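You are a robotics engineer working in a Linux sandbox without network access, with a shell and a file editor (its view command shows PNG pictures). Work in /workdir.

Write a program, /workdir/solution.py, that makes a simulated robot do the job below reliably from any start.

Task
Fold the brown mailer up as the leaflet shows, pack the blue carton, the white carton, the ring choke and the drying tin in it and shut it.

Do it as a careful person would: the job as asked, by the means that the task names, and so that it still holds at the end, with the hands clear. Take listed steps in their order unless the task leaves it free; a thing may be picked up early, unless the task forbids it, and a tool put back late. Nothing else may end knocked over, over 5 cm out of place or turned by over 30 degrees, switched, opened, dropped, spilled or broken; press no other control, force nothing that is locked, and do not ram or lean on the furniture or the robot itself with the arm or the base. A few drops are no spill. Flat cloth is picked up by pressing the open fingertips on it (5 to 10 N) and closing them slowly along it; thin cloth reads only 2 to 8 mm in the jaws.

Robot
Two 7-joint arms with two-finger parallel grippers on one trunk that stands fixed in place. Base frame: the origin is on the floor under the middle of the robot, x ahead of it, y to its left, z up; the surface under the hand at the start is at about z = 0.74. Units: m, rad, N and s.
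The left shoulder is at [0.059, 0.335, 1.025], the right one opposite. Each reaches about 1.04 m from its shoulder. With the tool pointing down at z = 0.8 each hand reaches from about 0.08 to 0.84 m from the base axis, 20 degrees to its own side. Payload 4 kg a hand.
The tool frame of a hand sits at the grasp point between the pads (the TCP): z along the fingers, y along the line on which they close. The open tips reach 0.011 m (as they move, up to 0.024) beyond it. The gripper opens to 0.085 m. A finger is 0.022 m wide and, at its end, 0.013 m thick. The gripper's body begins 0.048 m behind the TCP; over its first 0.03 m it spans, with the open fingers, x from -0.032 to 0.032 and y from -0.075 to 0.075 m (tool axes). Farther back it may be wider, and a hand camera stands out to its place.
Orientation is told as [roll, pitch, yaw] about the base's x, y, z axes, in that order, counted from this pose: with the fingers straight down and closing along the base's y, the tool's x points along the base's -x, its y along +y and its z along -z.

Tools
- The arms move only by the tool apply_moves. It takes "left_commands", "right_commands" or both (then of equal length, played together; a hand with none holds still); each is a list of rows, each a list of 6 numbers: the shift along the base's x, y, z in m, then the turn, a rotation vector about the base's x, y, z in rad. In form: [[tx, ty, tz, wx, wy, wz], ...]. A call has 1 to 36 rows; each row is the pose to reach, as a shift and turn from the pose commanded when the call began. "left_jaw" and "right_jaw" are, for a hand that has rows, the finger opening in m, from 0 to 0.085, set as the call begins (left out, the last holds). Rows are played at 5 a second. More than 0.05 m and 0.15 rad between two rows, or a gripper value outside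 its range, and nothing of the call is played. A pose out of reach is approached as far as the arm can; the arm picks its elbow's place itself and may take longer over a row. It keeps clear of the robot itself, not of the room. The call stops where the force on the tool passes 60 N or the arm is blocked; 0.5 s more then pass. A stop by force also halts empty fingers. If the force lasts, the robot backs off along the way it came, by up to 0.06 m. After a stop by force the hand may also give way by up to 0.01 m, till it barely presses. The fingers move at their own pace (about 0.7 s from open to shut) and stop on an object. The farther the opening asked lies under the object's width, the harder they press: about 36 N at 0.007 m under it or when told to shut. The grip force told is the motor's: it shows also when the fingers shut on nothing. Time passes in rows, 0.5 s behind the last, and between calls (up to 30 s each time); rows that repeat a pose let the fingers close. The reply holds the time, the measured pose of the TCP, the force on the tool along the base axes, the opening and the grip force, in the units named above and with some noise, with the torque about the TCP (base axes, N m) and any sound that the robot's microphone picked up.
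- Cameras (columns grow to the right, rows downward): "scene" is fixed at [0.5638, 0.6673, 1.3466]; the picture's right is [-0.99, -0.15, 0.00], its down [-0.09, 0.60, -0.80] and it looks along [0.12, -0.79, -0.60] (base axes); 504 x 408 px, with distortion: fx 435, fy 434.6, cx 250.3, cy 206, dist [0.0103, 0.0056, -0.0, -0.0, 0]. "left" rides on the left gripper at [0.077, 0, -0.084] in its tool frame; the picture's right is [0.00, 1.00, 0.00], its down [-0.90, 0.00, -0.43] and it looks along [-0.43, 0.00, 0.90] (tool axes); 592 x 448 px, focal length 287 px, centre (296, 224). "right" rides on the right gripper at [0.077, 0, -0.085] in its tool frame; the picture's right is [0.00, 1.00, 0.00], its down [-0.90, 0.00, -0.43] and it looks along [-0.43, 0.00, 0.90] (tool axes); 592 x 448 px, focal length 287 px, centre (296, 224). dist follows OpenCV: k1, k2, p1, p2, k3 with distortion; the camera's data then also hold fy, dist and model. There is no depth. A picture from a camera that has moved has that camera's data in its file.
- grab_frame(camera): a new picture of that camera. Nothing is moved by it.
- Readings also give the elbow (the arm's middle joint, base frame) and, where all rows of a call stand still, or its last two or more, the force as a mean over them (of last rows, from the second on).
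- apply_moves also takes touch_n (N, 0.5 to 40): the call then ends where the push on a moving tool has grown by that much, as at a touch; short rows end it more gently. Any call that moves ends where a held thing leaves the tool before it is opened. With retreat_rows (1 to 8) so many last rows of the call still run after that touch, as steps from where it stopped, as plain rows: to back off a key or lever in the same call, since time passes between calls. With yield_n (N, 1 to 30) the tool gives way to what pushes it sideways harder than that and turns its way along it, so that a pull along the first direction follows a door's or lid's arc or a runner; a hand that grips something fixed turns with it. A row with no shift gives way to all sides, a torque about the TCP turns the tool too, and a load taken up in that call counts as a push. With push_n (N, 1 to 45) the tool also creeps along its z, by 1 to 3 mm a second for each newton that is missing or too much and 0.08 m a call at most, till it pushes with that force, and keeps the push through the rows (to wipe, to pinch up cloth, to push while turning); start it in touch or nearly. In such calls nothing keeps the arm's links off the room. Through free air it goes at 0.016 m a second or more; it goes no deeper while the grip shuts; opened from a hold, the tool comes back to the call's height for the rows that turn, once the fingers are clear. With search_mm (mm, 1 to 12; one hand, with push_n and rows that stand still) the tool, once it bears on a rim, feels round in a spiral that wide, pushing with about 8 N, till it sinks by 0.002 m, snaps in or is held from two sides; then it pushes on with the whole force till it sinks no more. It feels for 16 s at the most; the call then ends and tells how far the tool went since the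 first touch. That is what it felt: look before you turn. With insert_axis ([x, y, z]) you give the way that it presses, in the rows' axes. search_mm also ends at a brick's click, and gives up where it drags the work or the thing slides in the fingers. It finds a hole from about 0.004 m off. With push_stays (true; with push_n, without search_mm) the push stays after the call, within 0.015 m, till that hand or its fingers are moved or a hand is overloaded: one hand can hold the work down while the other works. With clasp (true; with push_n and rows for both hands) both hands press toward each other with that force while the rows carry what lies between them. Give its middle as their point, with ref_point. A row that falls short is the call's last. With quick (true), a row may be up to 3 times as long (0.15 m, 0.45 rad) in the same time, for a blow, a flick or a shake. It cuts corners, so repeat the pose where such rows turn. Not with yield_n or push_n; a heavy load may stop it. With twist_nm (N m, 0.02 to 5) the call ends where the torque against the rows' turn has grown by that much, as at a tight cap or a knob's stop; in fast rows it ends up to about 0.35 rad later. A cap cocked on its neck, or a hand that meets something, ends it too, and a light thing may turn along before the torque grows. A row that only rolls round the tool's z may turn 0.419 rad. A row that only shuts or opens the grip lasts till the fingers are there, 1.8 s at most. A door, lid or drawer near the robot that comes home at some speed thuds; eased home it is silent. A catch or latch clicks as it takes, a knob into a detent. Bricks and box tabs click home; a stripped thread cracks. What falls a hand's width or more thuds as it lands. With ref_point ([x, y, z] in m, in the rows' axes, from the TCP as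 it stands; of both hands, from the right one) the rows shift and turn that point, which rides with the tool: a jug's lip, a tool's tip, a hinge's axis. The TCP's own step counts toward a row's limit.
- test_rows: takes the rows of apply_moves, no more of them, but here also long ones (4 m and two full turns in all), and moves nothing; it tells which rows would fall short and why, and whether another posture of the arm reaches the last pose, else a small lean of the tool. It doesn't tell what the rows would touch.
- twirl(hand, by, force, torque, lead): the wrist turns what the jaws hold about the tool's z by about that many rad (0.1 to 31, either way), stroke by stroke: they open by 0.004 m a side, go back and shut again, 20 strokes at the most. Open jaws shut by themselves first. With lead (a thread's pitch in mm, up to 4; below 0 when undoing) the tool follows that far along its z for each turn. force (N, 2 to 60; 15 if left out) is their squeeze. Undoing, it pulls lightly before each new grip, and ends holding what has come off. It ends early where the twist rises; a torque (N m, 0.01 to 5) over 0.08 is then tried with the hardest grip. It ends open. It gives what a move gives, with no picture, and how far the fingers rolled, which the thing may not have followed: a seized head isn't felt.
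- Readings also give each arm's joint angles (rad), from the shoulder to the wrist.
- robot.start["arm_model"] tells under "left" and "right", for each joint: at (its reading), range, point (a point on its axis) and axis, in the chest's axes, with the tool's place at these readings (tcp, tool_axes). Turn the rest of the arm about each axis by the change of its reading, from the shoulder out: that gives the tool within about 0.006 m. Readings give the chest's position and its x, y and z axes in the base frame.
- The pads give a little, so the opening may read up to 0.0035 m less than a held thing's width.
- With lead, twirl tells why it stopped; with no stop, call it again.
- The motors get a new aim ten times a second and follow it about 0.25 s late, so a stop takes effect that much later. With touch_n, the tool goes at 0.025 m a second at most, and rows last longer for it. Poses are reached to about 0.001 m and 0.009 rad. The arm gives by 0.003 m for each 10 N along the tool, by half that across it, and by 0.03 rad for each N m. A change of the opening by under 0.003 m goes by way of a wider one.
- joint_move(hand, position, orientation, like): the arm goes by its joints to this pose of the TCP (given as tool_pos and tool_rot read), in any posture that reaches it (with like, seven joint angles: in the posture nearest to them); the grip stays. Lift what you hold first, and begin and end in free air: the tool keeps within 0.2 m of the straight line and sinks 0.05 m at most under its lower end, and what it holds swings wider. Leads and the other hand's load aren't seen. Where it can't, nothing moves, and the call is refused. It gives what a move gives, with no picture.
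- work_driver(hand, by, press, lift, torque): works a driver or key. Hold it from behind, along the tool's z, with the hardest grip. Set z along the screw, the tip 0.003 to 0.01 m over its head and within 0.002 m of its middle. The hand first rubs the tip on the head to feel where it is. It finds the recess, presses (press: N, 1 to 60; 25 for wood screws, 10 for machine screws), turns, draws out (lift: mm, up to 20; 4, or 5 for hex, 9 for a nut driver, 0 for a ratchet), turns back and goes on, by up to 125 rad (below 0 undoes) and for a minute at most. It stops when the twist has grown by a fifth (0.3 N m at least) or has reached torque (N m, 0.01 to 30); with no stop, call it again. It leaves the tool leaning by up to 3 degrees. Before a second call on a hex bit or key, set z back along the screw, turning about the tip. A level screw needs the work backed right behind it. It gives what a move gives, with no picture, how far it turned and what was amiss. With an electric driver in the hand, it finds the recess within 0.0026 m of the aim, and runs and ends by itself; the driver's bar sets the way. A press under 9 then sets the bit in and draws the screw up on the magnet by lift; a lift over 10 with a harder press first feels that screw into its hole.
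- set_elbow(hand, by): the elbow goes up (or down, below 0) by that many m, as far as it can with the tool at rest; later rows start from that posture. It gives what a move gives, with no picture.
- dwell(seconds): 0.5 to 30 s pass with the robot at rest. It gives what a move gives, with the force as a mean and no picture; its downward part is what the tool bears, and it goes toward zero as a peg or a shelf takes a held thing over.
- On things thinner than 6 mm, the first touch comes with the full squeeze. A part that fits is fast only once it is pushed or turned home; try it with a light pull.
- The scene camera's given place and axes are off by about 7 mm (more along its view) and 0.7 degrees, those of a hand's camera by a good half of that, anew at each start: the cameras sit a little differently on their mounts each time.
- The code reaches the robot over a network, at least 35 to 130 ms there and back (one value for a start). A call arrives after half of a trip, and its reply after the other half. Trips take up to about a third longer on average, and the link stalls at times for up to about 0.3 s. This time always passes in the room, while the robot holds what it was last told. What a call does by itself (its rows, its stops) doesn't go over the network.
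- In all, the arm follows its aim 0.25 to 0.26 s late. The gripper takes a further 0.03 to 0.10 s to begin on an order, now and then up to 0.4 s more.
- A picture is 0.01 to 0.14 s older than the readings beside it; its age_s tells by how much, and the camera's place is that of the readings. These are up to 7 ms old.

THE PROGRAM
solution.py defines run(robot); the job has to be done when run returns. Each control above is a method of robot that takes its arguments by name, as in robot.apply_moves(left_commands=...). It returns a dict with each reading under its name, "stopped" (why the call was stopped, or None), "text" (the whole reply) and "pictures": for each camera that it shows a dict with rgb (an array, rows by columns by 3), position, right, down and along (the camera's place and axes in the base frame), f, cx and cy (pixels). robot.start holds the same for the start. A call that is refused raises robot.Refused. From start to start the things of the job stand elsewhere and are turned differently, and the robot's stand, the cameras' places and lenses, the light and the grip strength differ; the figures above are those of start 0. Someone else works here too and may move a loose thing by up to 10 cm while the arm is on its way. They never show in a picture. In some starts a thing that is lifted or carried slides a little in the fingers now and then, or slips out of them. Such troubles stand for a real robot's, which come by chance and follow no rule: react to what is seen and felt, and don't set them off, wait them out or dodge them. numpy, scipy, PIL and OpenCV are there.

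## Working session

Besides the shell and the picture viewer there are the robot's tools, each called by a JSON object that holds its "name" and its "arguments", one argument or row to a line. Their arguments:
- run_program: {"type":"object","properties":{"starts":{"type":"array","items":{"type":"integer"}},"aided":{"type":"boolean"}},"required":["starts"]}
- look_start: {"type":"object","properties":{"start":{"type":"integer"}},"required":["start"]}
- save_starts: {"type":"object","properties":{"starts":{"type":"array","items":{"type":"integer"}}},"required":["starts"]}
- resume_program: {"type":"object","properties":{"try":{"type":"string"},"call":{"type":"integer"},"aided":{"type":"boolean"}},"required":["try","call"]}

Start 0 reads:
time: 0.0
left_tool_pos: [0.5111, 0.1843, 0.9818]
left_tool_rot: [0.0, 0.0, 0.0]
left_force: [0.5, 0.3, -0.2]
left_torque: [-0.01, 0.01, 0.0]
left_gripper_width: 0.0854
left_grasp_force: 0.0
left_joint angles: [-0.164, 0.562, -0.777, 1.477, 0.403, 1.265, 2.485]
left_elbow: [0.2765, 0.374, 1.3834]
right_tool_pos: [0.4985, -0.2171, 1.0236]
right_tool_rot: [0.0, -0.002, -0.002]
right_force: [0.1, 0.2, -0.3]
right_torque: [0.01, -0.02, 0.01]
right_gripper_width: 0.085
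right_grasp_force: 0.0
right_joint angles: [-0.387, 0.578, -1.079, 1.456, 0.51, 1.408, 2.435]
right_elbow: [0.2671, -0.4232, 1.3795]
chest position: [-0.0001, 0.0001, 1.0246]
chest axes: [[1.0, -0.0004, 0.0], [0.0004, 1.0, 0.0], [0.0, 0.0, 1.0]]
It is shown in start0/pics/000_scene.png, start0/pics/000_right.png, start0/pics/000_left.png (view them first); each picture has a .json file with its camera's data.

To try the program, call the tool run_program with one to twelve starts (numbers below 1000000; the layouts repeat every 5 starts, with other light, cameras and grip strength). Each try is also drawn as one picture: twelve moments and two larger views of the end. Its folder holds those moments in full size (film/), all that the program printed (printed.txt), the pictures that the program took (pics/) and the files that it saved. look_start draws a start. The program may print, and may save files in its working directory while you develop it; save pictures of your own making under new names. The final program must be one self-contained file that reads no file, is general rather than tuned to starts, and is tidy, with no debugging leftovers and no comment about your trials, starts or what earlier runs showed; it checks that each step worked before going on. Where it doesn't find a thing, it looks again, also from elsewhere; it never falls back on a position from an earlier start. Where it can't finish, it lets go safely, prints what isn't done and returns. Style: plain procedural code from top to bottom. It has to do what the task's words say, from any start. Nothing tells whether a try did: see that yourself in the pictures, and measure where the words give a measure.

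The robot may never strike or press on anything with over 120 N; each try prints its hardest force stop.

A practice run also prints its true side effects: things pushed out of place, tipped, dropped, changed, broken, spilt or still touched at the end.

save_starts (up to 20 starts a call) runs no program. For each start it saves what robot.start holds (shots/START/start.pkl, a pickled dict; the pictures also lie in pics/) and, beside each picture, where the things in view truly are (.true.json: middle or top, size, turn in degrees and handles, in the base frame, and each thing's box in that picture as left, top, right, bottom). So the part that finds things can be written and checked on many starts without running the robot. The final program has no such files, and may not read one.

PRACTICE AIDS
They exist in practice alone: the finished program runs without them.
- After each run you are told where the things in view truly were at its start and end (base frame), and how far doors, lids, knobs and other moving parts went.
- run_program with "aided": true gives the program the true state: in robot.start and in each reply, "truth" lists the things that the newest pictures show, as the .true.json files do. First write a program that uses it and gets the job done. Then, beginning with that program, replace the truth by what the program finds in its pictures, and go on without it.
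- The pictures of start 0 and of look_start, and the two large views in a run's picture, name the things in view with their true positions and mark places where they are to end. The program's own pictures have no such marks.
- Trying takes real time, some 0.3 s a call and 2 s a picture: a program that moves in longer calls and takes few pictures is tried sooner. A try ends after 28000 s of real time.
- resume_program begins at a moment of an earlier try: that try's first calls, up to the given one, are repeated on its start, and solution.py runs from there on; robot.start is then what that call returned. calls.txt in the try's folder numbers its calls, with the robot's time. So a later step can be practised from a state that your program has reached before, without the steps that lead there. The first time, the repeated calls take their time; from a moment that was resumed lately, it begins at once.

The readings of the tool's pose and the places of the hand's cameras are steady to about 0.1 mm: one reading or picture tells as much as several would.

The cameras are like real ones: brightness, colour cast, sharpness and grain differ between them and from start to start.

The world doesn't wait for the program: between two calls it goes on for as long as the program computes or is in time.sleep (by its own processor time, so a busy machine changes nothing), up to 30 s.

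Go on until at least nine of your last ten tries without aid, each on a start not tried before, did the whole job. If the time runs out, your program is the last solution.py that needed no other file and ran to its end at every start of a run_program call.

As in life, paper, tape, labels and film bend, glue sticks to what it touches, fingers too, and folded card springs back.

```bash
cd /workdir; ls -laR . | head -50; cat start0/pics/*.json; nproc; free -g; python3 -V
```

```text
.:
total 16
drwxr-xr-x  4 agent agent 4096 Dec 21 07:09 .
drwxr-xr-x 22 root  root  4096 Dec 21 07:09 ..
drwxr-xr-x  2 agent agent 4096 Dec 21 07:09 pics
drwxr-xr-x  3 agent agent 4096 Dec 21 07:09 start0

./pics:
total 8
drwxr-xr-x 2 agent agent 4096 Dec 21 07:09 .
drwxr-xr-x 4 agent agent 4096 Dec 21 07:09 ..

./start0:
total 12
drwxr-xr-x 3 agent agent 4096 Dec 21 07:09 .
drwxr-xr-x 4 agent agent 4096 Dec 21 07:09 ..
drwxr-xr-x 2 agent agent 4096 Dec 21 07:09 pics

./start0/pics:
total 920
drwxr-xr-x 2 agent agent   4096 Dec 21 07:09 .
drwxr-xr-x 3 agent agent   4096 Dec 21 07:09 ..
-rw-r--r-- 1 agent agent    190 Jan  1  1970 000_left.json
-rw-r--r-- 1 agent agent 316840 Jan  1  1970 000_left.png
-rw-r--r-- 1 agent agent    195 Jan  1  1970 000_right.json
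-rw-r--r-- 1 agent agent 319968 Jan  1  1970 000_right.png
-rw-r--r-- 1 agent agent    271 Jan  1  1970 000_scene.json
-rw-r--r-- 1 agent agent 276700 Jan  1  1970 000_scene.png
{"position": [0.434, 0.1856, 1.0659], "right": [0.0, 1.0, -0.0001], "down": [0.9018, -0.0, 0.4321], "along": [0.4321, -0.0001, -0.9018], "f": 287.1, "cx": 296.0, "cy": 224.0, "age_s": 0.035}{"position": [0.4221, -0.217, 1.1077], "right": [0.0011, 1.0, 0.0004], "down": [0.9016, -0.0011, 0.4325], "along": [0.4325, -0.0001, -0.9016], "f": 287.1, "cx": 296.0, "cy": 224.0, "age_s": 0.02}{"position": [0.5638, 0.6673, 1.3466], "right": [-0.9889, -0.1486, 0.0], "down": [-0.0899, 0.598, -0.7964], "along": [0.1184, -0.7876, -0.6047], "f": 435.0, "cx": 250.3, "cy": 206.0, "fy": 434.6, "dist": [0.0103, 0.0056, -0.0, -0.0, 0], "model": "radial", "age_s": 0.048}2
               total        used        free      shared  buff/cache   available
Mem:               3           0           3           0           0           3
Swap:              0           0           0
Python 3.13.15
```

View /workdir/start0/pics/000_scene.png

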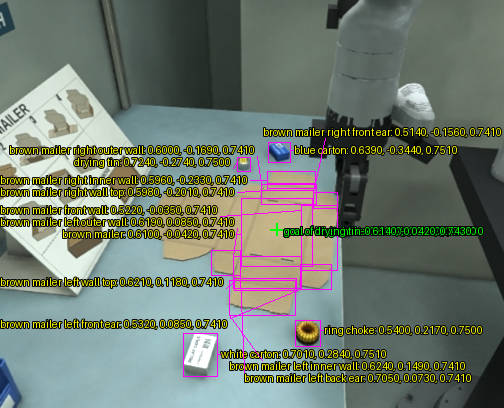

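View /workdir/start0/pics/000_left.png

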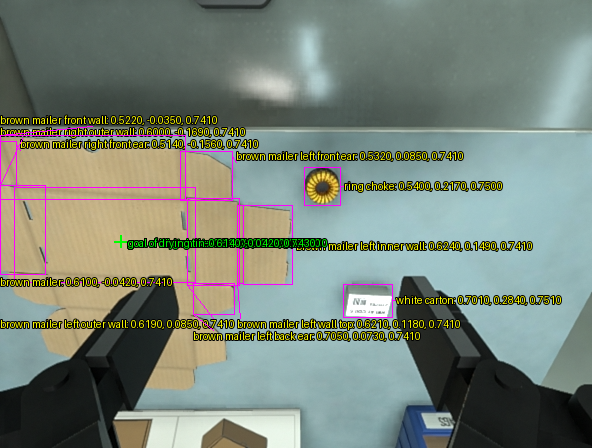

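View /workdir/start0/pics/000_right.png

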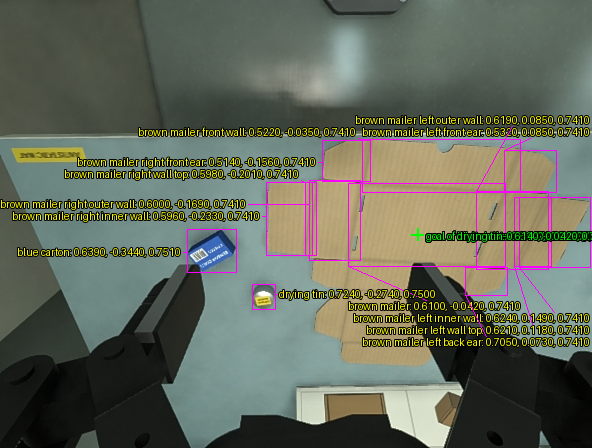

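{"name": "save_starts", "arguments": {
  "starts": [0,1,2,3,4,5,6,7,8,9,10,11,12,13,14,15,16,17,18,19]
}}

```text
shots/0: start.pkl, pics/000_scene.true.json, pics/000_right.true.json, pics/000_left.true.json
shots/1: start.pkl, pics/000_scene.true.json, pics/000_right.true.json, pics/000_left.true.json
shots/2: start.pkl, pics/000_scene.true.json, pics/000_right.true.json, pics/000_left.true.json
shots/3: start.pkl, pics/000_scene.true.json, pics/000_right.true.json, pics/000_left.true.json
shots/4: start.pkl, pics/000_scene.true.json, pics/000_right.true.json, pics/000_left.true.json
shots/5: start.pkl, pics/000_scene.true.json, pics/000_right.true.json, pics/000_left.true.json
shots/6: start.pkl, pics/000_scene.true.json, pics/000_right.true.json, pics/000_left.true.json
shots/7: start.pkl, pics/000_scene.true.json, pics/000_right.true.json, pics/000_left.true.json
shots/8: start.pkl, pics/000_scene.true.json, pics/000_right.true.json, pics/000_left.true.json
shots/9: start.pkl, pics/000_scene.true.json, pics/000_right.true.json, pics/000_left.true.json
shots/10: start.pkl, pics/000_scene.true.json, pics/000_right.true.json, pics/000_left.true.json
shots/11: start.pkl, pics/000_scene.true.json, pics/000_right.true.json, pics/000_left.true.json
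shots/12: start.pkl, pics/000_scene.true.json, pics/000_right.true.json, pics/000_left.true.json
shots/13: start.pkl, pics/000_scene.true.json, pics/000_right.true.json, pics/000_left.true.json
shots/14: start.pkl, pics/000_scene.true.json, pics/000_right.true.json, pics/000_left.true.json
shots/15: start.pkl, pics/000_scene.true.json, pics/000_right.true.json, pics/000_left.true.json
shots/16: start.pkl, pics/000_scene.true.json, pics/000_right.true.json, pics/000_left.true.json
shots/17: start.pkl, pics/000_scene.true.json, pics/000_right.true.json, pics/000_left.true.json
shots/18: start.pkl, pics/000_scene.true.json, pics/000_right.true.json, pics/000_left.true.json
shots/19: start.pkl, pics/000_scene.true.json, pics/000_right.true.json, pics/000_left.true.json
```

```bash
cd /workdir; ls shots/0 shots/0/pics; cat shots/0/pics/000_scene.true.json; echo; python3 -c "
import pickle
d=pickle.load(open('shots/0/start.pkl','rb'))
for k,v in d.items():
    if k=='pictures':
        for c,p in v.items():
            print(c,{a:(b.shape if hasattr(b,'shape') else b) for a,b in p.items()})
    else: print(k,':',v)
"; pip list 2>/dev/null
```

```text
shots/0:
pics
start.pkl

shots/0/pics:
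000_left.json
000_left.png
000_left.true.json
000_right.json
000_right.png
000_right.true.json
000_scene.json
000_scene.png
000_scene.true.json
{"time_s": 0.0, "things": [{"name": "brown mailer", "centre": [0.61, -0.042, 0.741], "size": [0.196, 0.118, 0.003], "yaw": -94.0, "tilt": 0, "foot_top_z": [0.74, 0.743], "box": [241, 198, 312, 266]}, {"name": "blue carton", "centre": [0.639, -0.344, 0.751], "size": [0.056, 0.036, 0.022], "yaw": -59.0, "tilt": 0, "foot_top_z": [0.74, 0.762], "box": [268, 142, 290, 162]}, {"name": "brown mailer inside", "top": [0.614, -0.042, 0.743], "size": [0.152, 0.091], "yaw": -94.0}, {"name": "white carton", "centre": [0.701, 0.284, 0.751], "size": [0.056, 0.036, 0.022], "yaw": -94.0, "tilt": 0, "foot_top_z": [0.74, 0.762], "box": [183, 333, 217, 376]}, {"name": "ring choke", "centre": [0.54, 0.217, 0.75], "size": [0.04, 0.04, 0.02], "yaw": -106.0, "tilt": 0, "foot_top_z": [0.74, 0.76], "box": [295, 320, 320, 346]}, {"name": "drying tin", "centre": [0.724, -0.274, 0.75], "size": [0.034, 0.034, 0.02], "yaw": -81.0, "tilt": 0, "foot_top_z": [0.74, 0.76], "box": [237, 157, 250, 171]}, {"name": "brown mailer left front ear", "centre": [0.532, 0.085, 0.741], "handles": [[0.537, 0.106, 0.741]], "moves": "turns", "axis": [1.0, -0.07, 0.0], "pivot": [0.528, 0.059, 0.741], "now": -0.0, "shut_open": [90.0, 0.0], "box": [300, 264, 331, 289]}, {"name": "brown mailer left inner wall", "centre": [0.624, 0.149, 0.741], "handles": [[0.625, 0.17, 0.741]], "moves": "turns", "axis": [1.0, -0.07, 0.0], "pivot": [0.621, 0.121, 0.741], "now": 0.0, "shut_open": [90.0, 0.0], "box": [229, 280, 295, 315]}, {"name": "brown mailer left wall top", "centre": [0.621, 0.118, 0.741], "moves": "turns", "axis": [1.0, -0.07, 0.0], "pivot": [0.621, 0.114, 0.741], "now": 0.0, "shut_open":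 [90.0, 0.0], "box": [234, 278, 296, 290]}, {"name": "brown mailer left outer wall", "centre": [0.619, 0.085, 0.741], "moves": "turns", "axis": [1.0, -0.07, 0.0], "pivot": [0.617, 0.056, 0.741], "now": -0.0, "shut_open": [90.0, 0.0], "box": [233, 256, 301, 288]}, {"name": "brown mailer right front ear", "centre": [0.514, -0.156, 0.741], "handles": [[0.517, -0.177, 0.741]], "moves": "turns", "axis": [-1.0, 0.07, 0.0], "pivot": [0.514, -0.13, 0.741], "now": -0.0, "shut_open": [90.0, 0.0], "box": [313, 192, 337, 208]}, {"name": "brown mailer right inner wall", "centre": [0.596, -0.233, 0.741], "handles": [[0.594, -0.254, 0.741]], "moves": "turns", "axis": [-1.0, 0.07, 0.0], "pivot": [0.598, -0.204, 0.741], "now": 0.0, "shut_open": [90.0, 0.0], "box": [267, 171, 315, 188]}, {"name": "brown mailer right wall top", "centre": [0.598, -0.201, 0.741], "moves": "turns", "axis": [-1.0, 0.07, 0.0], "pivot": [0.598, -0.198, 0.741], "now": 0.0, "shut_open": [90.0, 0.0], "box": [267, 183, 314, 190]}, {"name": "brown mailer right outer wall", "centre": [0.6, -0.169, 0.741], "moves": "turns", "axis": [-1.0, 0.07, 0.0], "pivot": [0.602, -0.14, 0.741], "now": -0.0, "shut_open": [90.0, 0.0], "box": [261, 184, 316, 204]}, {"name": "brown mailer front wall", "centre": [0.522, -0.035, 0.741], "moves": "turns", "axis": [0.07, 1.0, 0.0], "pivot": [0.551, -0.037, 0.741], "now": 0.0, "shut_open": [90.0, 0.0], "box": [301, 205, 337, 270]}, {"name": "brown mailer left back ear", "centre": [0.705, 0.073, 0.741], "handles": [[0.702, 0.094, 0.741]], "moves": "turns", "axis": [1.0, -0.07, 0.0], "pivot": [0.705, 0.046, 0.741], "now": 0.0, "shut_open": [90.0, 0.0], "box": [211, 250, 240, 275]}]}
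stopped : None
text : time: 0.0
left_tool_pos: [0.5111, 0.1843, 0.9818]
left_tool_rot: [0.0, 0.0, 0.0]
left_force: [0.5, 0.3, -0.2]
left_torque: [-0.01, 0.01, 0.0]
left_gripper_width: 0.0854
left_grasp_force: 0.0
left_joint angles: [-0.164, 0.562, -0.777, 1.477, 0.403, 1.265, 2.485]
left_elbow: [0.2765, 0.374, 1.3834]
right_tool_pos: [0.4985, -0.2171, 1.0236]
right_tool_rot: [0.0, -0.002, -0.002]
right_force: [0.1, 0.2, -0.3]
right_torque: [0.01, -0.02, 0.01]
right_gripper_width: 0.085
right_grasp_force: 0.0
right_joint angles: [-0.387, 0.578, -1.079, 1.456, 0.51, 1.408, 2.435]
right_elbow: [0.2671, -0.4232, 1.3795]
chest position: [-0.0001, 0.0001, 1.0246]
chest axes: [[1.0, -0.0004, 0.0], [0.0004, 1.0, 0.0], [0.0, 0.0, 1.0]]
time : 0.0
left_tool_pos : [0.5111, 0.1843, 0.9818]
left_tool_rot : [0.0, 0.0, 0.0]
left_force : [0.5, 0.3, -0.2]
left_torque : [-0.01, 0.01, 0.0]
left_gripper_width : 0.0854
left_grasp_force : 0.0
left_joint angles : [-0.164, 0.562, -0.777, 1.477, 0.403, 1.265, 2.485]
left_elbow : [0.2765, 0.374, 1.3834]
right_tool_pos : [0.4985, -0.2171, 1.0236]
right_tool_rot : [0.0, -0.002, -0.002]
right_force : [0.1, 0.2, -0.3]
right_torque : [0.01, -0.02, 0.01]
right_gripper_width : 0.085
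right_grasp_force : 0.0
right_joint angles : [-0.387, 0.578, -1.079, 1.456, 0.51, 1.408, 2.435]
right_elbow : [0.2671, -0.4232, 1.3795]
chest position : [-0.0001, 0.0001, 1.0246]
chest axes : [[1.0, -0.0004, 0.0], [0.0004, 1.0, 0.0], [0.0, 0.0, 1.0]]
scene {'position': (3,), 'right': (3,), 'down': (3,), 'along': (3,), 'f': 435.0, 'cx': 250.3, 'cy': 206.0, 'fy': 434.6, 'dist': (5,), 'model': 'radial', 'age_s': 0.048, 'rgb': (408, 504, 3)}
right {'position': (3,), 'right': (3,), 'down': (3,), 'along': (3,), 'f': 287.1, 'cx': 296.0, 'cy': 224.0, 'age_s': 0.02, 'rgb': (448, 592, 3)}
left {'position': (3,), 'right': (3,), 'down': (3,), 'along': (3,), 'f': 287.1, 'cx': 296.0, 'cy': 224.0, 'age_s': 0.035, 'rgb': (448, 592, 3)}
arm_model : {'left': {'at': [-0.16441, 0.56235, -0.77685, 1.47742, 0.403, 1.26571, 2.48517], 'range': [[-3.05433, 3.05433], [-2.19911, 2.19911], [-3.05433, 3.05433], [0.03491, 2.53073], [-3.05433, 3.05433], [-2.04204, 2.04204], [-3.05433, 3.05433]], 'point': [[0.06, 0.33, -0.1284], [0.0591, 0.3353, 0.0], [0.1687, 0.3599, 0.178], [0.2764, 0.3732, 0.3584], [0.431, 0.2467, 0.2983], [0.5109, 0.1849, 0.2666], [0.5109, 0.1847, 0.0991]], 'axis': [[0.0, 0.0, -1.0], [-0.1636, 0.9865, 0.0], [0.526, 0.0872, 0.846], [0.4685, 0.8005, -0.3738], [0.7558, -0.5822, -0.2996], [0.6103, 0.7922, 0.0003], [0.0008, -0.0002, -1.0]], 'slides': [False, False, False, False, False, False, False], 'tcp': [0.5111, 0.1847, -0.0429], 'tool_axes': [[-1.0, 0.0001, -0.0008], [0.0001, 1.0, -0.0002], [0.0008, -0.0002, -1.0]]}, 'right': {'at': [-0.38659, 0.57788, -1.07931, 1.45578, 0.50999, 1.40848, 2.43561], 'range': [[-3.05433, 3.05433], [-2.19911, 2.19911], [-3.05433, 3.05433], [0.03491, 2.53073], [-3.05433, 3.05433], [-2.04204, 2.04204], [-3.05433, 3.05433]], 'point': [[0.06, -0.33, -0.1284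], [0.058, -0.335, 0.0], [0.162, -0.3842, 0.1762], [0.2652, -0.423, 0.3555], [0.4187, -0.2851, 0.3252], [0.4983, -0.2173, 0.3083], [0.4984, -0.217, 0.1408]], 'axis': [[0.0, 0.0, 1.0], [0.377, 0.9262, 0.0], [-0.5059, 0.2059, -0.8376], [-0.506, 0.7156, 0.4816], [-0.752, -0.6395, 0.16], [-0.6478, 0.7618, -0.0003], [-0.0014, -0.0008, 1.0]], 'slides': [False, False, False, False, False, False, False], 'tcp': [0.4986, -0.2169, -0.0012], 'tool_axes': [[-1.0, 0.0013, -0.0014], [0.0013, 1.0, 0.0008], [0.0014, 0.0008, -1.0]]}}
```

```bash
cd /workdir; python3 -c "
from PIL import Image
ims=[]
for s in range(5):
    row=[Image.open(f'shots/{s}/pics/000_{c}.png') for c in ('scene','left','right')]
    ims.append(row)
W=504+592*2
for k,grp in enumerate([ims[:3],ims[3:]]):
    out=Image.new('RGB',(W,448*len(grp)))
    for i,row in enumerate(grp):
        x=0
        for im in row:
            out.paste(im,(x,448*i)); x+=im.width
    out.save(f'pics/m{k}.png')
"
python3 -c "
import json
for s in range(10):
  seen={}
  for c in ('scene','left','right'):
    for t in json.load(open(f'/workdir/shots/{s}/pics/000_{c}.true.json'))['things']:
        seen[t['name']]=t
  print('---',s)
  for n,t in seen.items():
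    if s<5 or 'size' in t: print(n,{k:v for k,v in t.items() if k not in('name','box','moves')})
"
```

```text
--- 0
brown mailer {'centre': [0.61, -0.042, 0.741], 'size': [0.196, 0.118, 0.003], 'yaw': -94.0, 'tilt': 0, 'foot_top_z': [0.74, 0.743]}
blue carton {'centre': [0.639, -0.344, 0.751], 'size': [0.056, 0.036, 0.022], 'yaw': -59.0, 'tilt': 0, 'foot_top_z': [0.74, 0.762]}
brown mailer inside {'top': [0.614, -0.042, 0.743], 'size': [0.152, 0.091], 'yaw': -94.0}
white carton {'centre': [0.701, 0.284, 0.751], 'size': [0.056, 0.036, 0.022], 'yaw': -94.0, 'tilt': 0, 'foot_top_z': [0.74, 0.762]}
ring choke {'centre': [0.54, 0.217, 0.75], 'size': [0.04, 0.04, 0.02], 'yaw': -106.0, 'tilt': 0, 'foot_top_z': [0.74, 0.76]}
drying tin {'centre': [0.724, -0.274, 0.75], 'size': [0.034, 0.034, 0.02], 'yaw': -81.0, 'tilt': 0, 'foot_top_z': [0.74, 0.76]}
brown mailer left front ear {'centre': [0.532, 0.085, 0.741], 'handles': [[0.537, 0.106, 0.741]], 'axis': [1.0, -0.07, 0.0], 'pivot': [0.528, 0.059, 0.741], 'now': -0.0, 'shut_open': [90.0, 0.0]}
brown mailer left inner wall {'centre': [0.624, 0.149, 0.741], 'handles': [[0.625, 0.17, 0.741]], 'axis': [1.0, -0.07, 0.0], 'pivot': [0.621, 0.121, 0.741], 'now': 0.0, 'shut_open': [90.0, 0.0]}
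brown mailer left wall top {'centre': [0.621, 0.118, 0.741], 'axis': [1.0, -0.07, 0.0], 'pivot': [0.621, 0.114, 0.741], 'now': 0.0, 'shut_open': [90.0, 0.0]}
brown mailer left outer wall {'centre': [0.619, 0.085, 0.741], 'axis': [1.0, -0.07, 0.0], 'pivot': [0.617, 0.056, 0.741], 'now': -0.0, 'shut_open': [90.0, 0.0]}
brown mailer right front ear {'centre': [0.514, -0.156, 0.741], 'handles': [[0.517, -0.177, 0.741]], 'axis': [-1.0, 0.07, 0.0], 'pivot': [0.514, -0.13, 0.741], 'now': -0.0, 'shut_open': [90.0, 0.0]}
brown mailer right inner wall {'centre': [0.596, -0.233, 0.741], 'handles': [[0.594, -0.254, 0.741]], 'axis': [-1.0, 0.07, 0.0], 'pivot': [0.598, -0.204, 0.741], 'now': 0.0, 'shut_open': [90.0, 0.0]}
brown mailer right wall top {'centre': [0.598, -0.201, 0.741], 'axis': [-1.0, 0.07, 0.0], 'pivot': [0.598, -0.198, 0.741], 'now': 0.0, 'shut_open': [90.0, 0.0]}
brown mailer right outer wall {'centre': [0.6, -0.169, 0.741], 'axis': [-1.0, 0.07, 0.0], 'pivot': [0.602, -0.14, 0.741], 'now': -0.0, 'shut_open': [90.0, 0.0]}
brown mailer front wall {'centre': [0.522, -0.035, 0.741], 'axis': [0.07, 1.0, 0.0], 'pivot': [0.551, -0.037, 0.741], 'now': 0.0, 'shut_open': [90.0, 0.0]}
brown mailer left back ear {'centre': [0.705, 0.073, 0.741], 'handles': [[0.702, 0.094, 0.741]], 'axis': [1.0, -0.07, 0.0], 'pivot': [0.705, 0.046, 0.741], 'now': 0.0, 'shut_open': [90.0, 0.0]}
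--- 1
brown mailer {'centre': [0.608, -0.044, 0.741], 'size': [0.196, 0.118, 0.003], 'yaw': -81.0, 'tilt': 0, 'foot_top_z': [0.74, 0.743]}
blue carton {'centre': [0.581, -0.362, 0.751], 'size': [0.056, 0.036, 0.022], 'yaw': -110.0, 'tilt': 0, 'foot_top_z': [0.74, 0.762]}
brown mailer inside {'top': [0.612, -0.043, 0.743], 'size': [0.152, 0.091], 'yaw': -81.0}
white carton {'centre': [0.77, 0.188, 0.751], 'size': [0.056, 0.036, 0.022], 'yaw': -76.0, 'tilt': 0, 'foot_top_z': [0.74, 0.762]}
ring choke {'centre': [0.559, 0.285, 0.75], 'size': [0.04, 0.04, 0.02], 'yaw': -83.0, 'tilt': 0, 'foot_top_z': [0.74, 0.76]}
drying tin {'centre': [0.793, -0.295, 0.75], 'size': [0.034, 0.034, 0.02], 'yaw': -68.0, 'tilt': 0, 'foot_top_z': [0.74, 0.76]}
brown mailer left inner wall {'centre': [0.576, 0.145, 0.741], 'handles': [[0.573, 0.166, 0.741]], 'axis': [0.99, 0.16, 0.0], 'pivot': [0.581, 0.117, 0.741], 'now': 0.0, 'shut_open': [90.0, 0.0]}
brown mailer left wall top {'centre': [0.582, 0.114, 0.741], 'axis': [0.99, 0.16, 0.0], 'pivot': [0.582, 0.11, 0.741], 'now': 0.0, 'shut_open': [90.0, 0.0]}
brown mailer right front ear {'centre': [0.542, -0.178, 0.741], 'handles': [[0.55, -0.197, 0.741]], 'axis': [-0.99, -0.16, 0.0], 'pivot': [0.536, -0.152, 0.741], 'now': -0.0, 'shut_open': [90.0, 0.0]}
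brown mailer left front ear {'centre': [0.502, 0.061, 0.741], 'handles': [[0.503, 0.082, 0.741]], 'axis': [0.99, 0.16, 0.0], 'pivot': [0.505, 0.035, 0.741], 'now': -0.0, 'shut_open': [90.0, 0.0]}
brown mailer left outer wall {'centre': [0.587, 0.082, 0.741], 'axis': [0.99, 0.16, 0.0], 'pivot': [0.592, 0.053, 0.741], 'now': -0.0, 'shut_open': [90.0, 0.0]}
brown mailer right outer wall {'centre': [0.629, -0.17, 0.741], 'axis': [-0.99, -0.16, 0.0], 'pivot': [0.624, -0.141, 0.741], 'now': -0.0, 'shut_open': [90.0, 0.0]}
brown mailer right wall top {'centre': [0.634, -0.202, 0.741], 'axis': [-0.99, -0.16, 0.0], 'pivot': [0.634, -0.198, 0.741], 'now': 0.0, 'shut_open': [90.0, 0.0]}
brown mailer right inner wall {'centre': [0.639, -0.233, 0.741], 'handles': [[0.643, -0.253, 0.741]], 'axis': [-0.99, -0.16, 0.0], 'pivot': [0.635, -0.205, 0.741], 'now': 0.0, 'shut_open': [90.0, 0.0]}
brown mailer front wall {'centre': [0.521, -0.058, 0.741], 'axis': [-0.16, 0.99, 0.0], 'pivot': [0.55, -0.054, 0.741], 'now': 0.0, 'shut_open': [90.0, 0.0]}
brown mailer left back ear {'centre': [0.673, 0.09, 0.741], 'handles': [[0.666, 0.11, 0.741]], 'axis': [0.99, 0.16, 0.0], 'pivot': [0.68, 0.064, 0.741], 'now': 0.0, 'shut_open': [90.0, 0.0]}
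--- 2
brown mailer {'centre': [0.602, 0.003, 0.741], 'size': [0.196, 0.118, 0.003], 'yaw': -96.0, 'tilt': 0, 'foot_top_z': [0.74, 0.743]}
blue carton {'centre': [0.609, -0.319, 0.751], 'size': [0.056, 0.036, 0.022], 'yaw': -85.0, 'tilt': 0, 'foot_top_z': [0.74, 0.762]}
brown mailer inside {'top': [0.606, 0.002, 0.743], 'size': [0.152, 0.091], 'yaw': -96.0}
white carton {'centre': [0.649, 0.289, 0.751], 'size': [0.056, 0.036, 0.022], 'yaw': -58.0, 'tilt': 0, 'foot_top_z': [0.74, 0.762]}
ring choke {'centre': [0.727, 0.217, 0.75], 'size': [0.04, 0.04, 0.02], 'yaw': -57.0, 'tilt': 0, 'foot_top_z': [0.74, 0.76]}
drying tin {'centre': [0.731, -0.298, 0.75], 'size': [0.034, 0.034, 0.02], 'yaw': -84.0, 'tilt': 0, 'foot_top_z': [0.74, 0.76]}
brown mailer right inner wall {'centre': [0.581, -0.188, 0.741], 'handles': [[0.579, -0.208, 0.741]], 'axis': [-0.99, 0.11, 0.0], 'pivot': [0.584, -0.159, 0.741], 'now': 0.0, 'shut_open': [90.0, 0.0]}
brown mailer right wall top {'centre': [0.585, -0.156, 0.741], 'axis': [-0.99, 0.11, 0.0], 'pivot': [0.585, -0.152, 0.741], 'now': 0.0, 'shut_open': [90.0, 0.0]}
brown mailer right front ear {'centre': [0.503, -0.108, 0.741], 'handles': [[0.504, -0.129, 0.741]], 'axis': [-0.99, 0.11, 0.0], 'pivot': [0.504, -0.082, 0.741], 'now': -0.0, 'shut_open': [90.0, 0.0]}
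brown mailer right outer wall {'centre': [0.588, -0.124, 0.741], 'axis': [-0.99, 0.11, 0.0], 'pivot': [0.591, -0.095, 0.741], 'now': -0.0, 'shut_open': [90.0, 0.0]}
brown mailer left front ear {'centre': [0.529, 0.133, 0.741], 'handles': [[0.535, 0.153, 0.741]], 'axis': [0.99, -0.11, 0.0], 'pivot': [0.524, 0.107, 0.741], 'now': -0.0, 'shut_open': [90.0, 0.0]}
brown mailer left inner wall {'centre': [0.623, 0.193, 0.741], 'handles': [[0.625, 0.214, 0.741]], 'axis': [0.99, -0.11, 0.0], 'pivot': [0.62, 0.165, 0.741], 'now': 0.0, 'shut_open': [90.0, 0.0]}
brown mailer left wall top {'centre': [0.62, 0.162, 0.741], 'axis': [0.99, -0.11, 0.0], 'pivot': [0.619, 0.158, 0.741], 'now': 0.0, 'shut_open': [90.0, 0.0]}
brown mailer left outer wall {'centre': [0.616, 0.13, 0.741], 'axis': [0.99, -0.11, 0.0], 'pivot': [0.613, 0.101, 0.741], 'now': -0.0, 'shut_open': [90.0, 0.0]}
brown mailer right back ear {'centre': [0.675, -0.127, 0.741], 'handles': [[0.669, -0.147, 0.741]], 'axis': [-0.99, 0.11, 0.0], 'pivot': [0.68, -0.101, 0.741], 'now': 0.0, 'shut_open': [90.0, 0.0]}
brown mailer front wall {'centre': [0.515, 0.012, 0.741], 'axis': [0.11, 0.99, 0.0], 'pivot': [0.544, 0.009, 0.741], 'now': 0.0, 'shut_open': [90.0, 0.0]}
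--- 3
brown mailer {'centre': [0.608, 0.032, 0.741], 'size': [0.196, 0.118, 0.003], 'yaw': -82.0, 'tilt': 0, 'foot_top_z': [0.74, 0.743]}
blue carton {'centre': [0.524, -0.219, 0.751], 'size': [0.056, 0.036, 0.022], 'yaw': -78.0, 'tilt': 0, 'foot_top_z': [0.74, 0.762]}
brown mailer inside {'top': [0.612, 0.033, 0.743], 'size': [0.152, 0.091], 'yaw': -82.0}
white carton {'centre': [0.835, 0.248, 0.751], 'size': [0.056, 0.036, 0.022], 'yaw': -58.0, 'tilt': 0, 'foot_top_z': [0.74, 0.762]}
ring choke {'centre': [0.612, 0.37, 0.75], 'size': [0.04, 0.04, 0.02], 'yaw': -106.0, 'tilt': 0, 'foot_top_z': [0.74, 0.76]}
drying tin {'centre': [0.772, -0.231, 0.75], 'size': [0.034, 0.034, 0.02], 'yaw': -69.0, 'tilt': 0, 'foot_top_z': [0.74, 0.76]}
brown mailer left inner wall {'centre': [0.582, 0.222, 0.741], 'handles': [[0.579, 0.243, 0.741]], 'axis': [0.99, 0.14, 0.0], 'pivot': [0.586, 0.194, 0.741], 'now': 0.0, 'shut_open': [90.0, 0.0]}
brown mailer left wall top {'centre': [0.586, 0.191, 0.741], 'axis': [0.99, 0.14, 0.0], 'pivot': [0.586, 0.187, 0.741], 'now': 0.0, 'shut_open': [90.0, 0.0]}
brown mailer left outer wall {'centre': [0.59, 0.159, 0.741], 'axis': [0.99, 0.14, 0.0], 'pivot': [0.594, 0.13, 0.741], 'now': -0.0, 'shut_open': [90.0, 0.0]}
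brown mailer left front ear {'centre': [0.505, 0.14, 0.741], 'handles': [[0.506, 0.162, 0.741]], 'axis': [0.99, 0.14, 0.0], 'pivot': [0.507, 0.114, 0.741], 'now': -0.0, 'shut_open': [90.0, 0.0]}
brown mailer left back ear {'centre': [0.677, 0.164, 0.741], 'handles': [[0.67, 0.184, 0.741]], 'axis': [0.99, 0.14, 0.0], 'pivot': [0.683, 0.138, 0.741], 'now': 0.0, 'shut_open': [90.0, 0.0]}
brown mailer right front ear {'centre': [0.538, -0.099, 0.741], 'handles': [[0.545, -0.12, 0.741]], 'axis': [-0.99, -0.14, 0.0], 'pivot': [0.533, -0.074, 0.741], 'now': -0.0, 'shut_open': [90.0, 0.0]}
brown mailer right inner wall {'centre': [0.634, -0.158, 0.741], 'handles': [[0.636, -0.178, 0.741]], 'axis': [-0.99, -0.14, 0.0], 'pivot': [0.63, -0.129, 0.741], 'now': 0.0, 'shut_open': [90.0, 0.0]}
brown mailer right wall top {'centre': [0.629, -0.126, 0.741], 'axis': [-0.99, -0.14, 0.0], 'pivot': [0.629, -0.123, 0.741], 'now': 0.0, 'shut_open': [90.0, 0.0]}
brown mailer right outer wall {'centre': [0.625, -0.094, 0.741], 'axis': [-0.99, -0.14, 0.0], 'pivot': [0.621, -0.065, 0.741], 'now': -0.0, 'shut_open': [90.0, 0.0]}
brown mailer left lid wing {'centre': [0.767, 0.163, 0.741], 'handles': [[0.777, 0.185, 0.741]], 'axis': [0.99, 0.14, 0.0], 'pivot': [0.767, 0.142, 0.741], 'now': 0.0, 'shut_open': [90.0, 0.0]}
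--- 4
brown mailer {'centre': [0.623, -0.051, 0.741], 'size': [0.196, 0.118, 0.003], 'yaw': -75.0, 'tilt': 0, 'foot_top_z': [0.74, 0.743]}
blue carton {'centre': [0.657, -0.328, 0.751], 'size': [0.056, 0.036, 0.022], 'yaw': -86.0, 'tilt': 0, 'foot_top_z': [0.74, 0.762]}
brown mailer inside {'top': [0.627, -0.05, 0.743], 'size': [0.152, 0.091], 'yaw': -75.0}
white carton {'centre': [0.665, 0.294, 0.751], 'size': [0.056, 0.036, 0.022], 'yaw': -85.0, 'tilt': 0, 'foot_top_z': [0.74, 0.762]}
ring choke {'centre': [0.595, 0.332, 0.75], 'size': [0.04, 0.04, 0.02], 'yaw': -82.0, 'tilt': 0, 'foot_top_z': [0.74, 0.76]}
drying tin {'centre': [0.754, -0.322, 0.75], 'size': [0.034, 0.034, 0.02], 'yaw': -123.0, 'tilt': 0, 'foot_top_z': [0.74, 0.76]}
brown mailer left front ear {'centre': [0.507, 0.043, 0.741], 'handles': [[0.505, 0.064, 0.741]], 'axis': [0.96, 0.27, 0.0], 'pivot': [0.512, 0.017, 0.741], 'now': -0.0, 'shut_open': [90.0, 0.0]}
brown mailer left inner wall {'centre': [0.572, 0.134, 0.741], 'handles': [[0.566, 0.154, 0.741]], 'axis': [0.96, 0.27, 0.0], 'pivot': [0.58, 0.106, 0.741], 'now': 0.0, 'shut_open': [90.0, 0.0]}
brown mailer left wall top {'centre': [0.58, 0.103, 0.741], 'axis': [0.96, 0.27, 0.0], 'pivot': [0.581, 0.1, 0.741], 'now': 0.0, 'shut_open': [90.0, 0.0]}
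brown mailer left outer wall {'centre': [0.589, 0.072, 0.741], 'axis': [0.96, 0.27, 0.0], 'pivot': [0.597, 0.044, 0.741], 'now': -0.0, 'shut_open': [90.0, 0.0]}
brown mailer front wall {'centre': [0.538, -0.074, 0.741], 'axis': [-0.27, 0.96, 0.0], 'pivot': [0.566, -0.066, 0.741], 'now': 0.0, 'shut_open': [90.0, 0.0]}
brown mailer left back ear {'centre': [0.674, 0.089, 0.741], 'handles': [[0.665, 0.108, 0.741]], 'axis': [0.96, 0.27, 0.0], 'pivot': [0.683, 0.064, 0.741], 'now': 0.0, 'shut_open': [90.0, 0.0]}
brown mailer back wall {'centre': [0.708, -0.027, 0.741], 'axis': [0.27, -0.96, 0.0], 'pivot': [0.68, -0.035, 0.741], 'now': -0.0, 'shut_open': [90.0, 0.0]}
--- 5
brown mailer {'centre': [0.61, -0.042, 0.741], 'size': [0.196, 0.118, 0.003], 'yaw': -94.0, 'tilt': 0, 'foot_top_z': [0.74, 0.743]}
blue carton {'centre': [0.639, -0.344, 0.751], 'size': [0.056, 0.036, 0.022], 'yaw': -59.0, 'tilt': 0, 'foot_top_z': [0.74, 0.762]}
brown mailer inside {'top': [0.614, -0.042, 0.743], 'size': [0.152, 0.091], 'yaw': -94.0}
white carton {'centre': [0.701, 0.284, 0.751], 'size': [0.056, 0.036, 0.022], 'yaw': -94.0, 'tilt': 0, 'foot_top_z': [0.74, 0.762]}
ring choke {'centre': [0.54, 0.217, 0.75], 'size': [0.04, 0.04, 0.02], 'yaw': -106.0, 'tilt': 0, 'foot_top_z': [0.74, 0.76]}
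drying tin {'centre': [0.724, -0.274, 0.75], 'size': [0.034, 0.034, 0.02], 'yaw': -81.0, 'tilt': 0, 'foot_top_z': [0.74, 0.76]}
--- 6
brown mailer {'centre': [0.608, -0.044, 0.741], 'size': [0.196, 0.118, 0.003], 'yaw': -81.0, 'tilt': 0, 'foot_top_z': [0.74, 0.743]}
blue carton {'centre': [0.582, -0.362, 0.751], 'size': [0.056, 0.036, 0.022], 'yaw': -110.0, 'tilt': 0, 'foot_top_z': [0.74, 0.762]}
brown mailer inside {'top': [0.612, -0.043, 0.743], 'size': [0.152, 0.091], 'yaw': -81.0}
white carton {'centre': [0.77, 0.188, 0.751], 'size': [0.056, 0.036, 0.022], 'yaw': -76.0, 'tilt': 0, 'foot_top_z': [0.74, 0.762]}
ring choke {'centre': [0.558, 0.285, 0.75], 'size': [0.04, 0.04, 0.02], 'yaw': -83.0, 'tilt': 0, 'foot_top_z': [0.74, 0.76]}
drying tin {'centre': [0.794, -0.294, 0.75], 'size': [0.034, 0.034, 0.02], 'yaw': -68.0, 'tilt': 0, 'foot_top_z': [0.74, 0.76]}
--- 7
brown mailer {'centre': [0.602, 0.003, 0.741], 'size': [0.196, 0.118, 0.003], 'yaw': -96.0, 'tilt': 0, 'foot_top_z': [0.74, 0.743]}
blue carton {'centre': [0.609, -0.319, 0.751], 'size': [0.056, 0.036, 0.022], 'yaw': -85.0, 'tilt': 0, 'foot_top_z': [0.74, 0.762]}
brown mailer inside {'top': [0.606, 0.003, 0.743], 'size': [0.152, 0.091], 'yaw': -96.0}
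white carton {'centre': [0.649, 0.29, 0.751], 'size': [0.056, 0.036, 0.022], 'yaw': -58.0, 'tilt': 0, 'foot_top_z': [0.74, 0.762]}
ring choke {'centre': [0.727, 0.218, 0.75], 'size': [0.04, 0.04, 0.02], 'yaw': -57.0, 'tilt': 0, 'foot_top_z': [0.74, 0.76]}
drying tin {'centre': [0.731, -0.297, 0.75], 'size': [0.034, 0.034, 0.02], 'yaw': -84.0, 'tilt': 0, 'foot_top_z': [0.74, 0.76]}
--- 8
brown mailer {'centre': [0.608, 0.033, 0.741], 'size': [0.196, 0.118, 0.003], 'yaw': -82.0, 'tilt': 0, 'foot_top_z': [0.74, 0.743]}
blue carton {'centre': [0.525, -0.219, 0.751], 'size': [0.056, 0.036, 0.022], 'yaw': -78.0, 'tilt': 0, 'foot_top_z': [0.74, 0.762]}
brown mailer inside {'top': [0.612, 0.033, 0.743], 'size': [0.152, 0.091], 'yaw': -82.0}
white carton {'centre': [0.835, 0.248, 0.751], 'size': [0.056, 0.036, 0.022], 'yaw': -58.0, 'tilt': 0, 'foot_top_z': [0.74, 0.762]}
ring choke {'centre': [0.612, 0.37, 0.75], 'size': [0.04, 0.04, 0.02], 'yaw': -106.0, 'tilt': 0, 'foot_top_z': [0.74, 0.76]}
drying tin {'centre': [0.772, -0.23, 0.75], 'size': [0.034, 0.034, 0.02], 'yaw': -68.0, 'tilt': 0, 'foot_top_z': [0.74, 0.76]}
--- 9
brown mailer {'centre': [0.623, -0.05, 0.741], 'size': [0.196, 0.118, 0.003], 'yaw': -75.0, 'tilt': 0, 'foot_top_z': [0.74, 0.743]}
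blue carton {'centre': [0.657, -0.327, 0.751], 'size': [0.056, 0.036, 0.022], 'yaw': -86.0, 'tilt': 0, 'foot_top_z': [0.74, 0.762]}
brown mailer inside {'top': [0.627, -0.049, 0.743], 'size': [0.152, 0.091], 'yaw': -75.0}
white carton {'centre': [0.665, 0.294, 0.751], 'size': [0.056, 0.036, 0.022], 'yaw': -85.0, 'tilt': 0, 'foot_top_z': [0.74, 0.762]}
ring choke {'centre': [0.595, 0.333, 0.75], 'size': [0.04, 0.04, 0.02], 'yaw': -82.0, 'tilt': 0, 'foot_top_z': [0.74, 0.76]}
drying tin {'centre': [0.754, -0.321, 0.75], 'size': [0.034, 0.034, 0.02], 'yaw': -123.0, 'tilt': 0, 'foot_top_z': [0.74, 0.76]}
```

View /workdir/pics/m0.png

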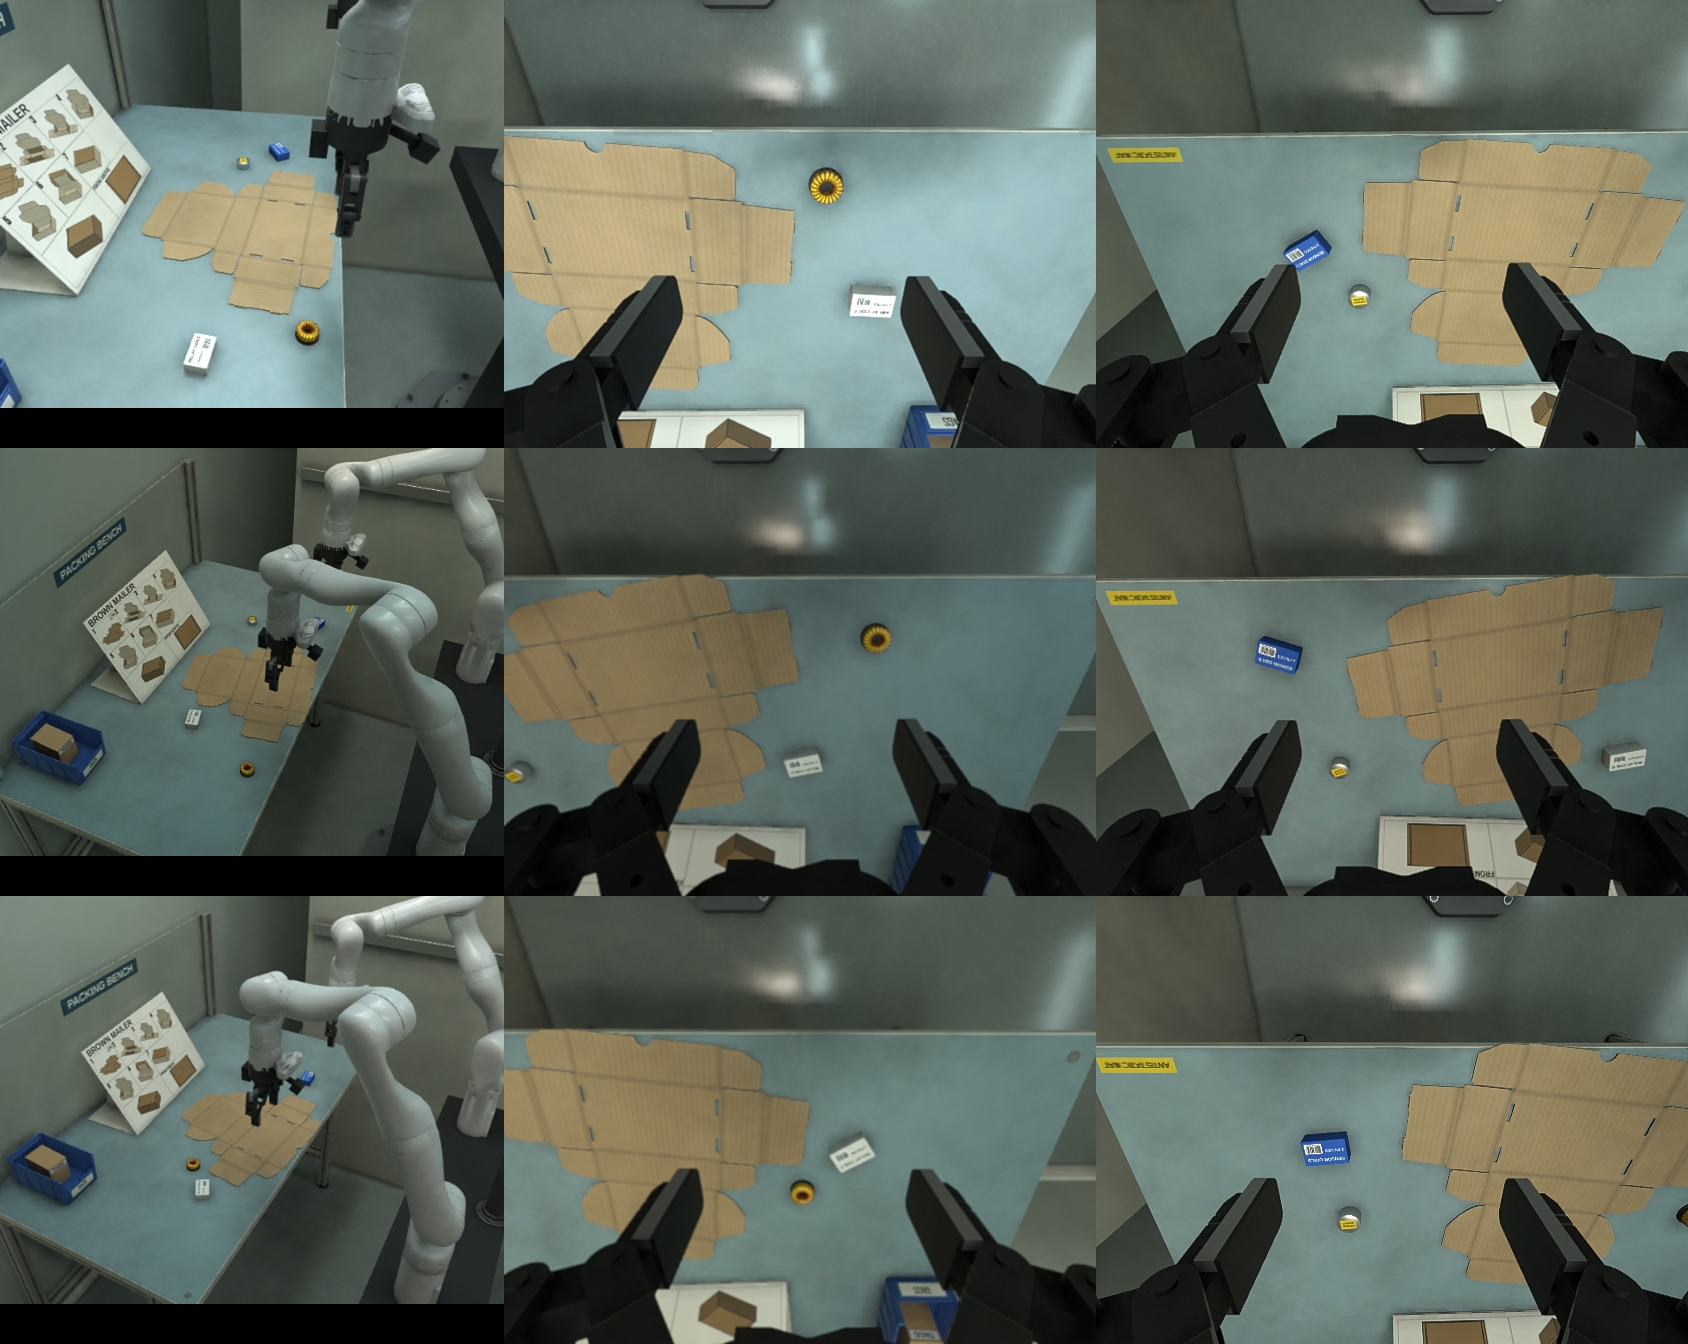

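View /workdir/pics/m1.png

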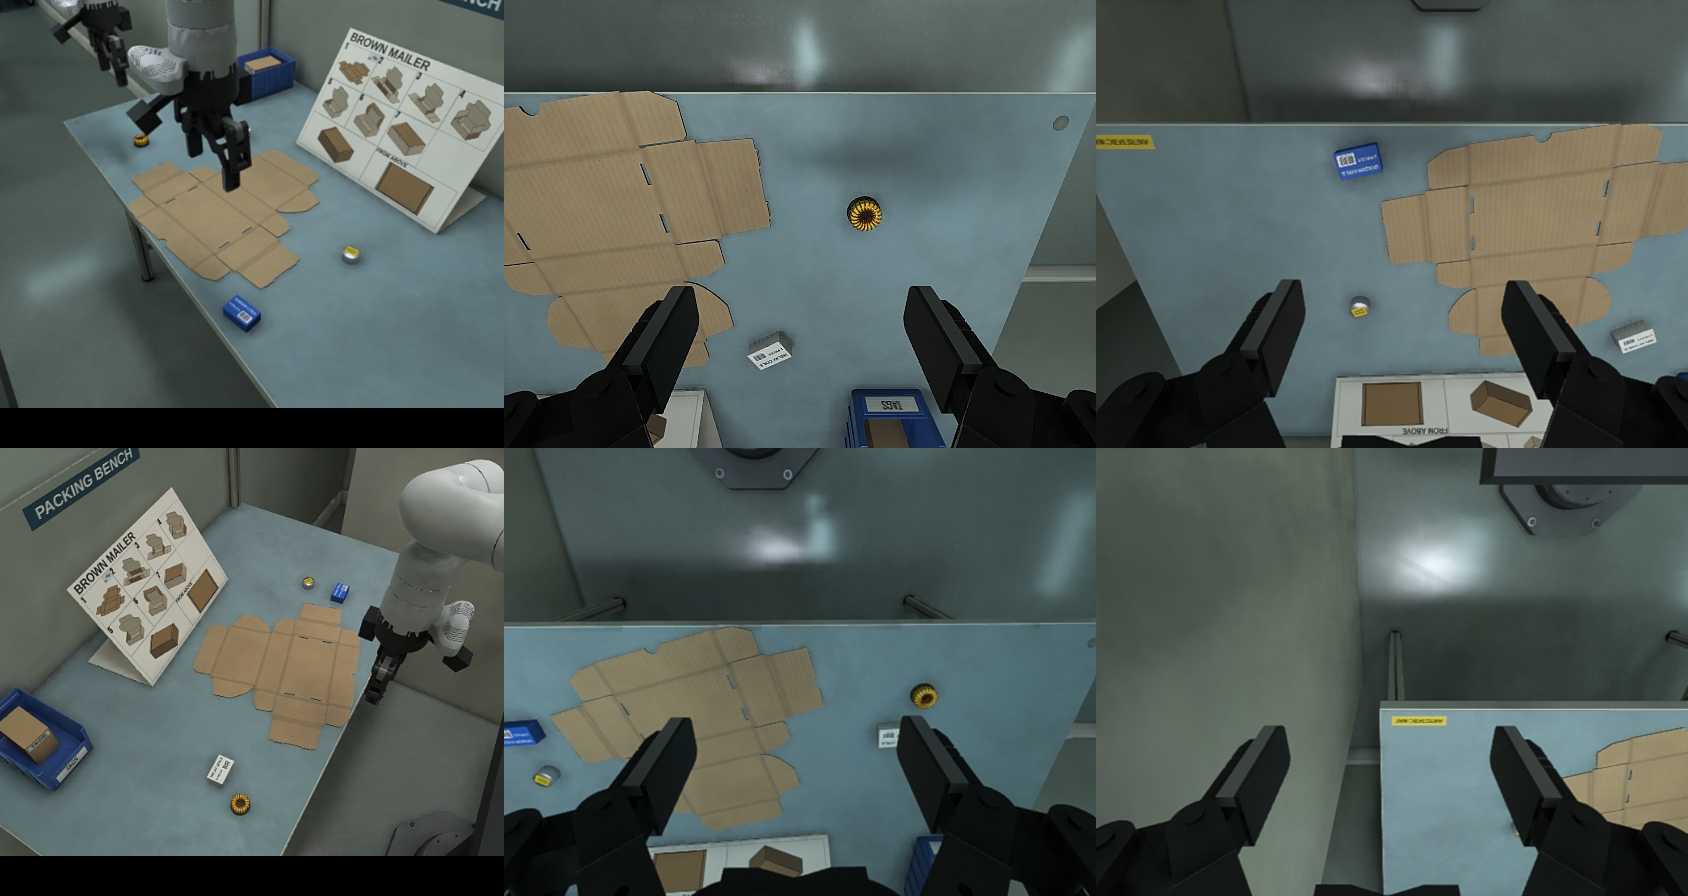

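```bash
mkdir -p /workdir/dev; cd /workdir; cat > solution.py <<'EOF'
import numpy as np
from scipy.spatial.transform import Rotation as Rot
R0=np.diag([-1.,1,-1])
def rot(rpy): return Rot.from_euler('xyz',rpy).as_matrix()@R0
def run(robot):
    st={'r':robot.start}
    def go(hand,p,rpy):
        r=st['r']; p0=np.array(r[hand+'_tool_pos']); Ra=rot(r[hand+'_tool_rot'])
        w=Rot.from_matrix(rot(rpy)@Ra.T).as_rotvec(); d=np.array(p)-p0
        n=int(max(np.linalg.norm(d)/0.04,np.linalg.norm(w)/0.12))+1
        rows=[list(np.r_[d,w]*(i+1)/n) for i in range(n)]
        st['r']=robot.apply_moves(**{hand+'_commands':rows})
        print(st['r']['text']); print(st['r'].keys(), st['r']['pictures'].keys())
    go('right',[0.5,-0.4,1.02],[0,0,0])
    go('left',[0.85,0.0,1.02],[0,-0.45,0]); robot.grab_frame(camera='left')
    for y in (0.13,0.04,-0.05,-0.14):
        go('left',[0.98,y,1.0],[0,-0.35,0]); robot.grab_frame(camera='left')
    for y in (-0.14,-0.05,0.04,0.13):
        go('left',[0.93,y,0.92],[0,-0.35,0]); robot.grab_frame(camera='left')
    go('left',[0.75,-0.04,1.0],[0,0.43,0]); robot.grab_frame(camera='left')
    go('left',[0.65,-0.04,0.95],[0,0.43,0]); robot.grab_frame(camera='left')
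    go('left',[0.80,-0.04,0.88],[0,0.43,0]); r=robot.grab_frame(camera='left')
    print(r.get('truth'))
EOF
```

```text
(no output)
```

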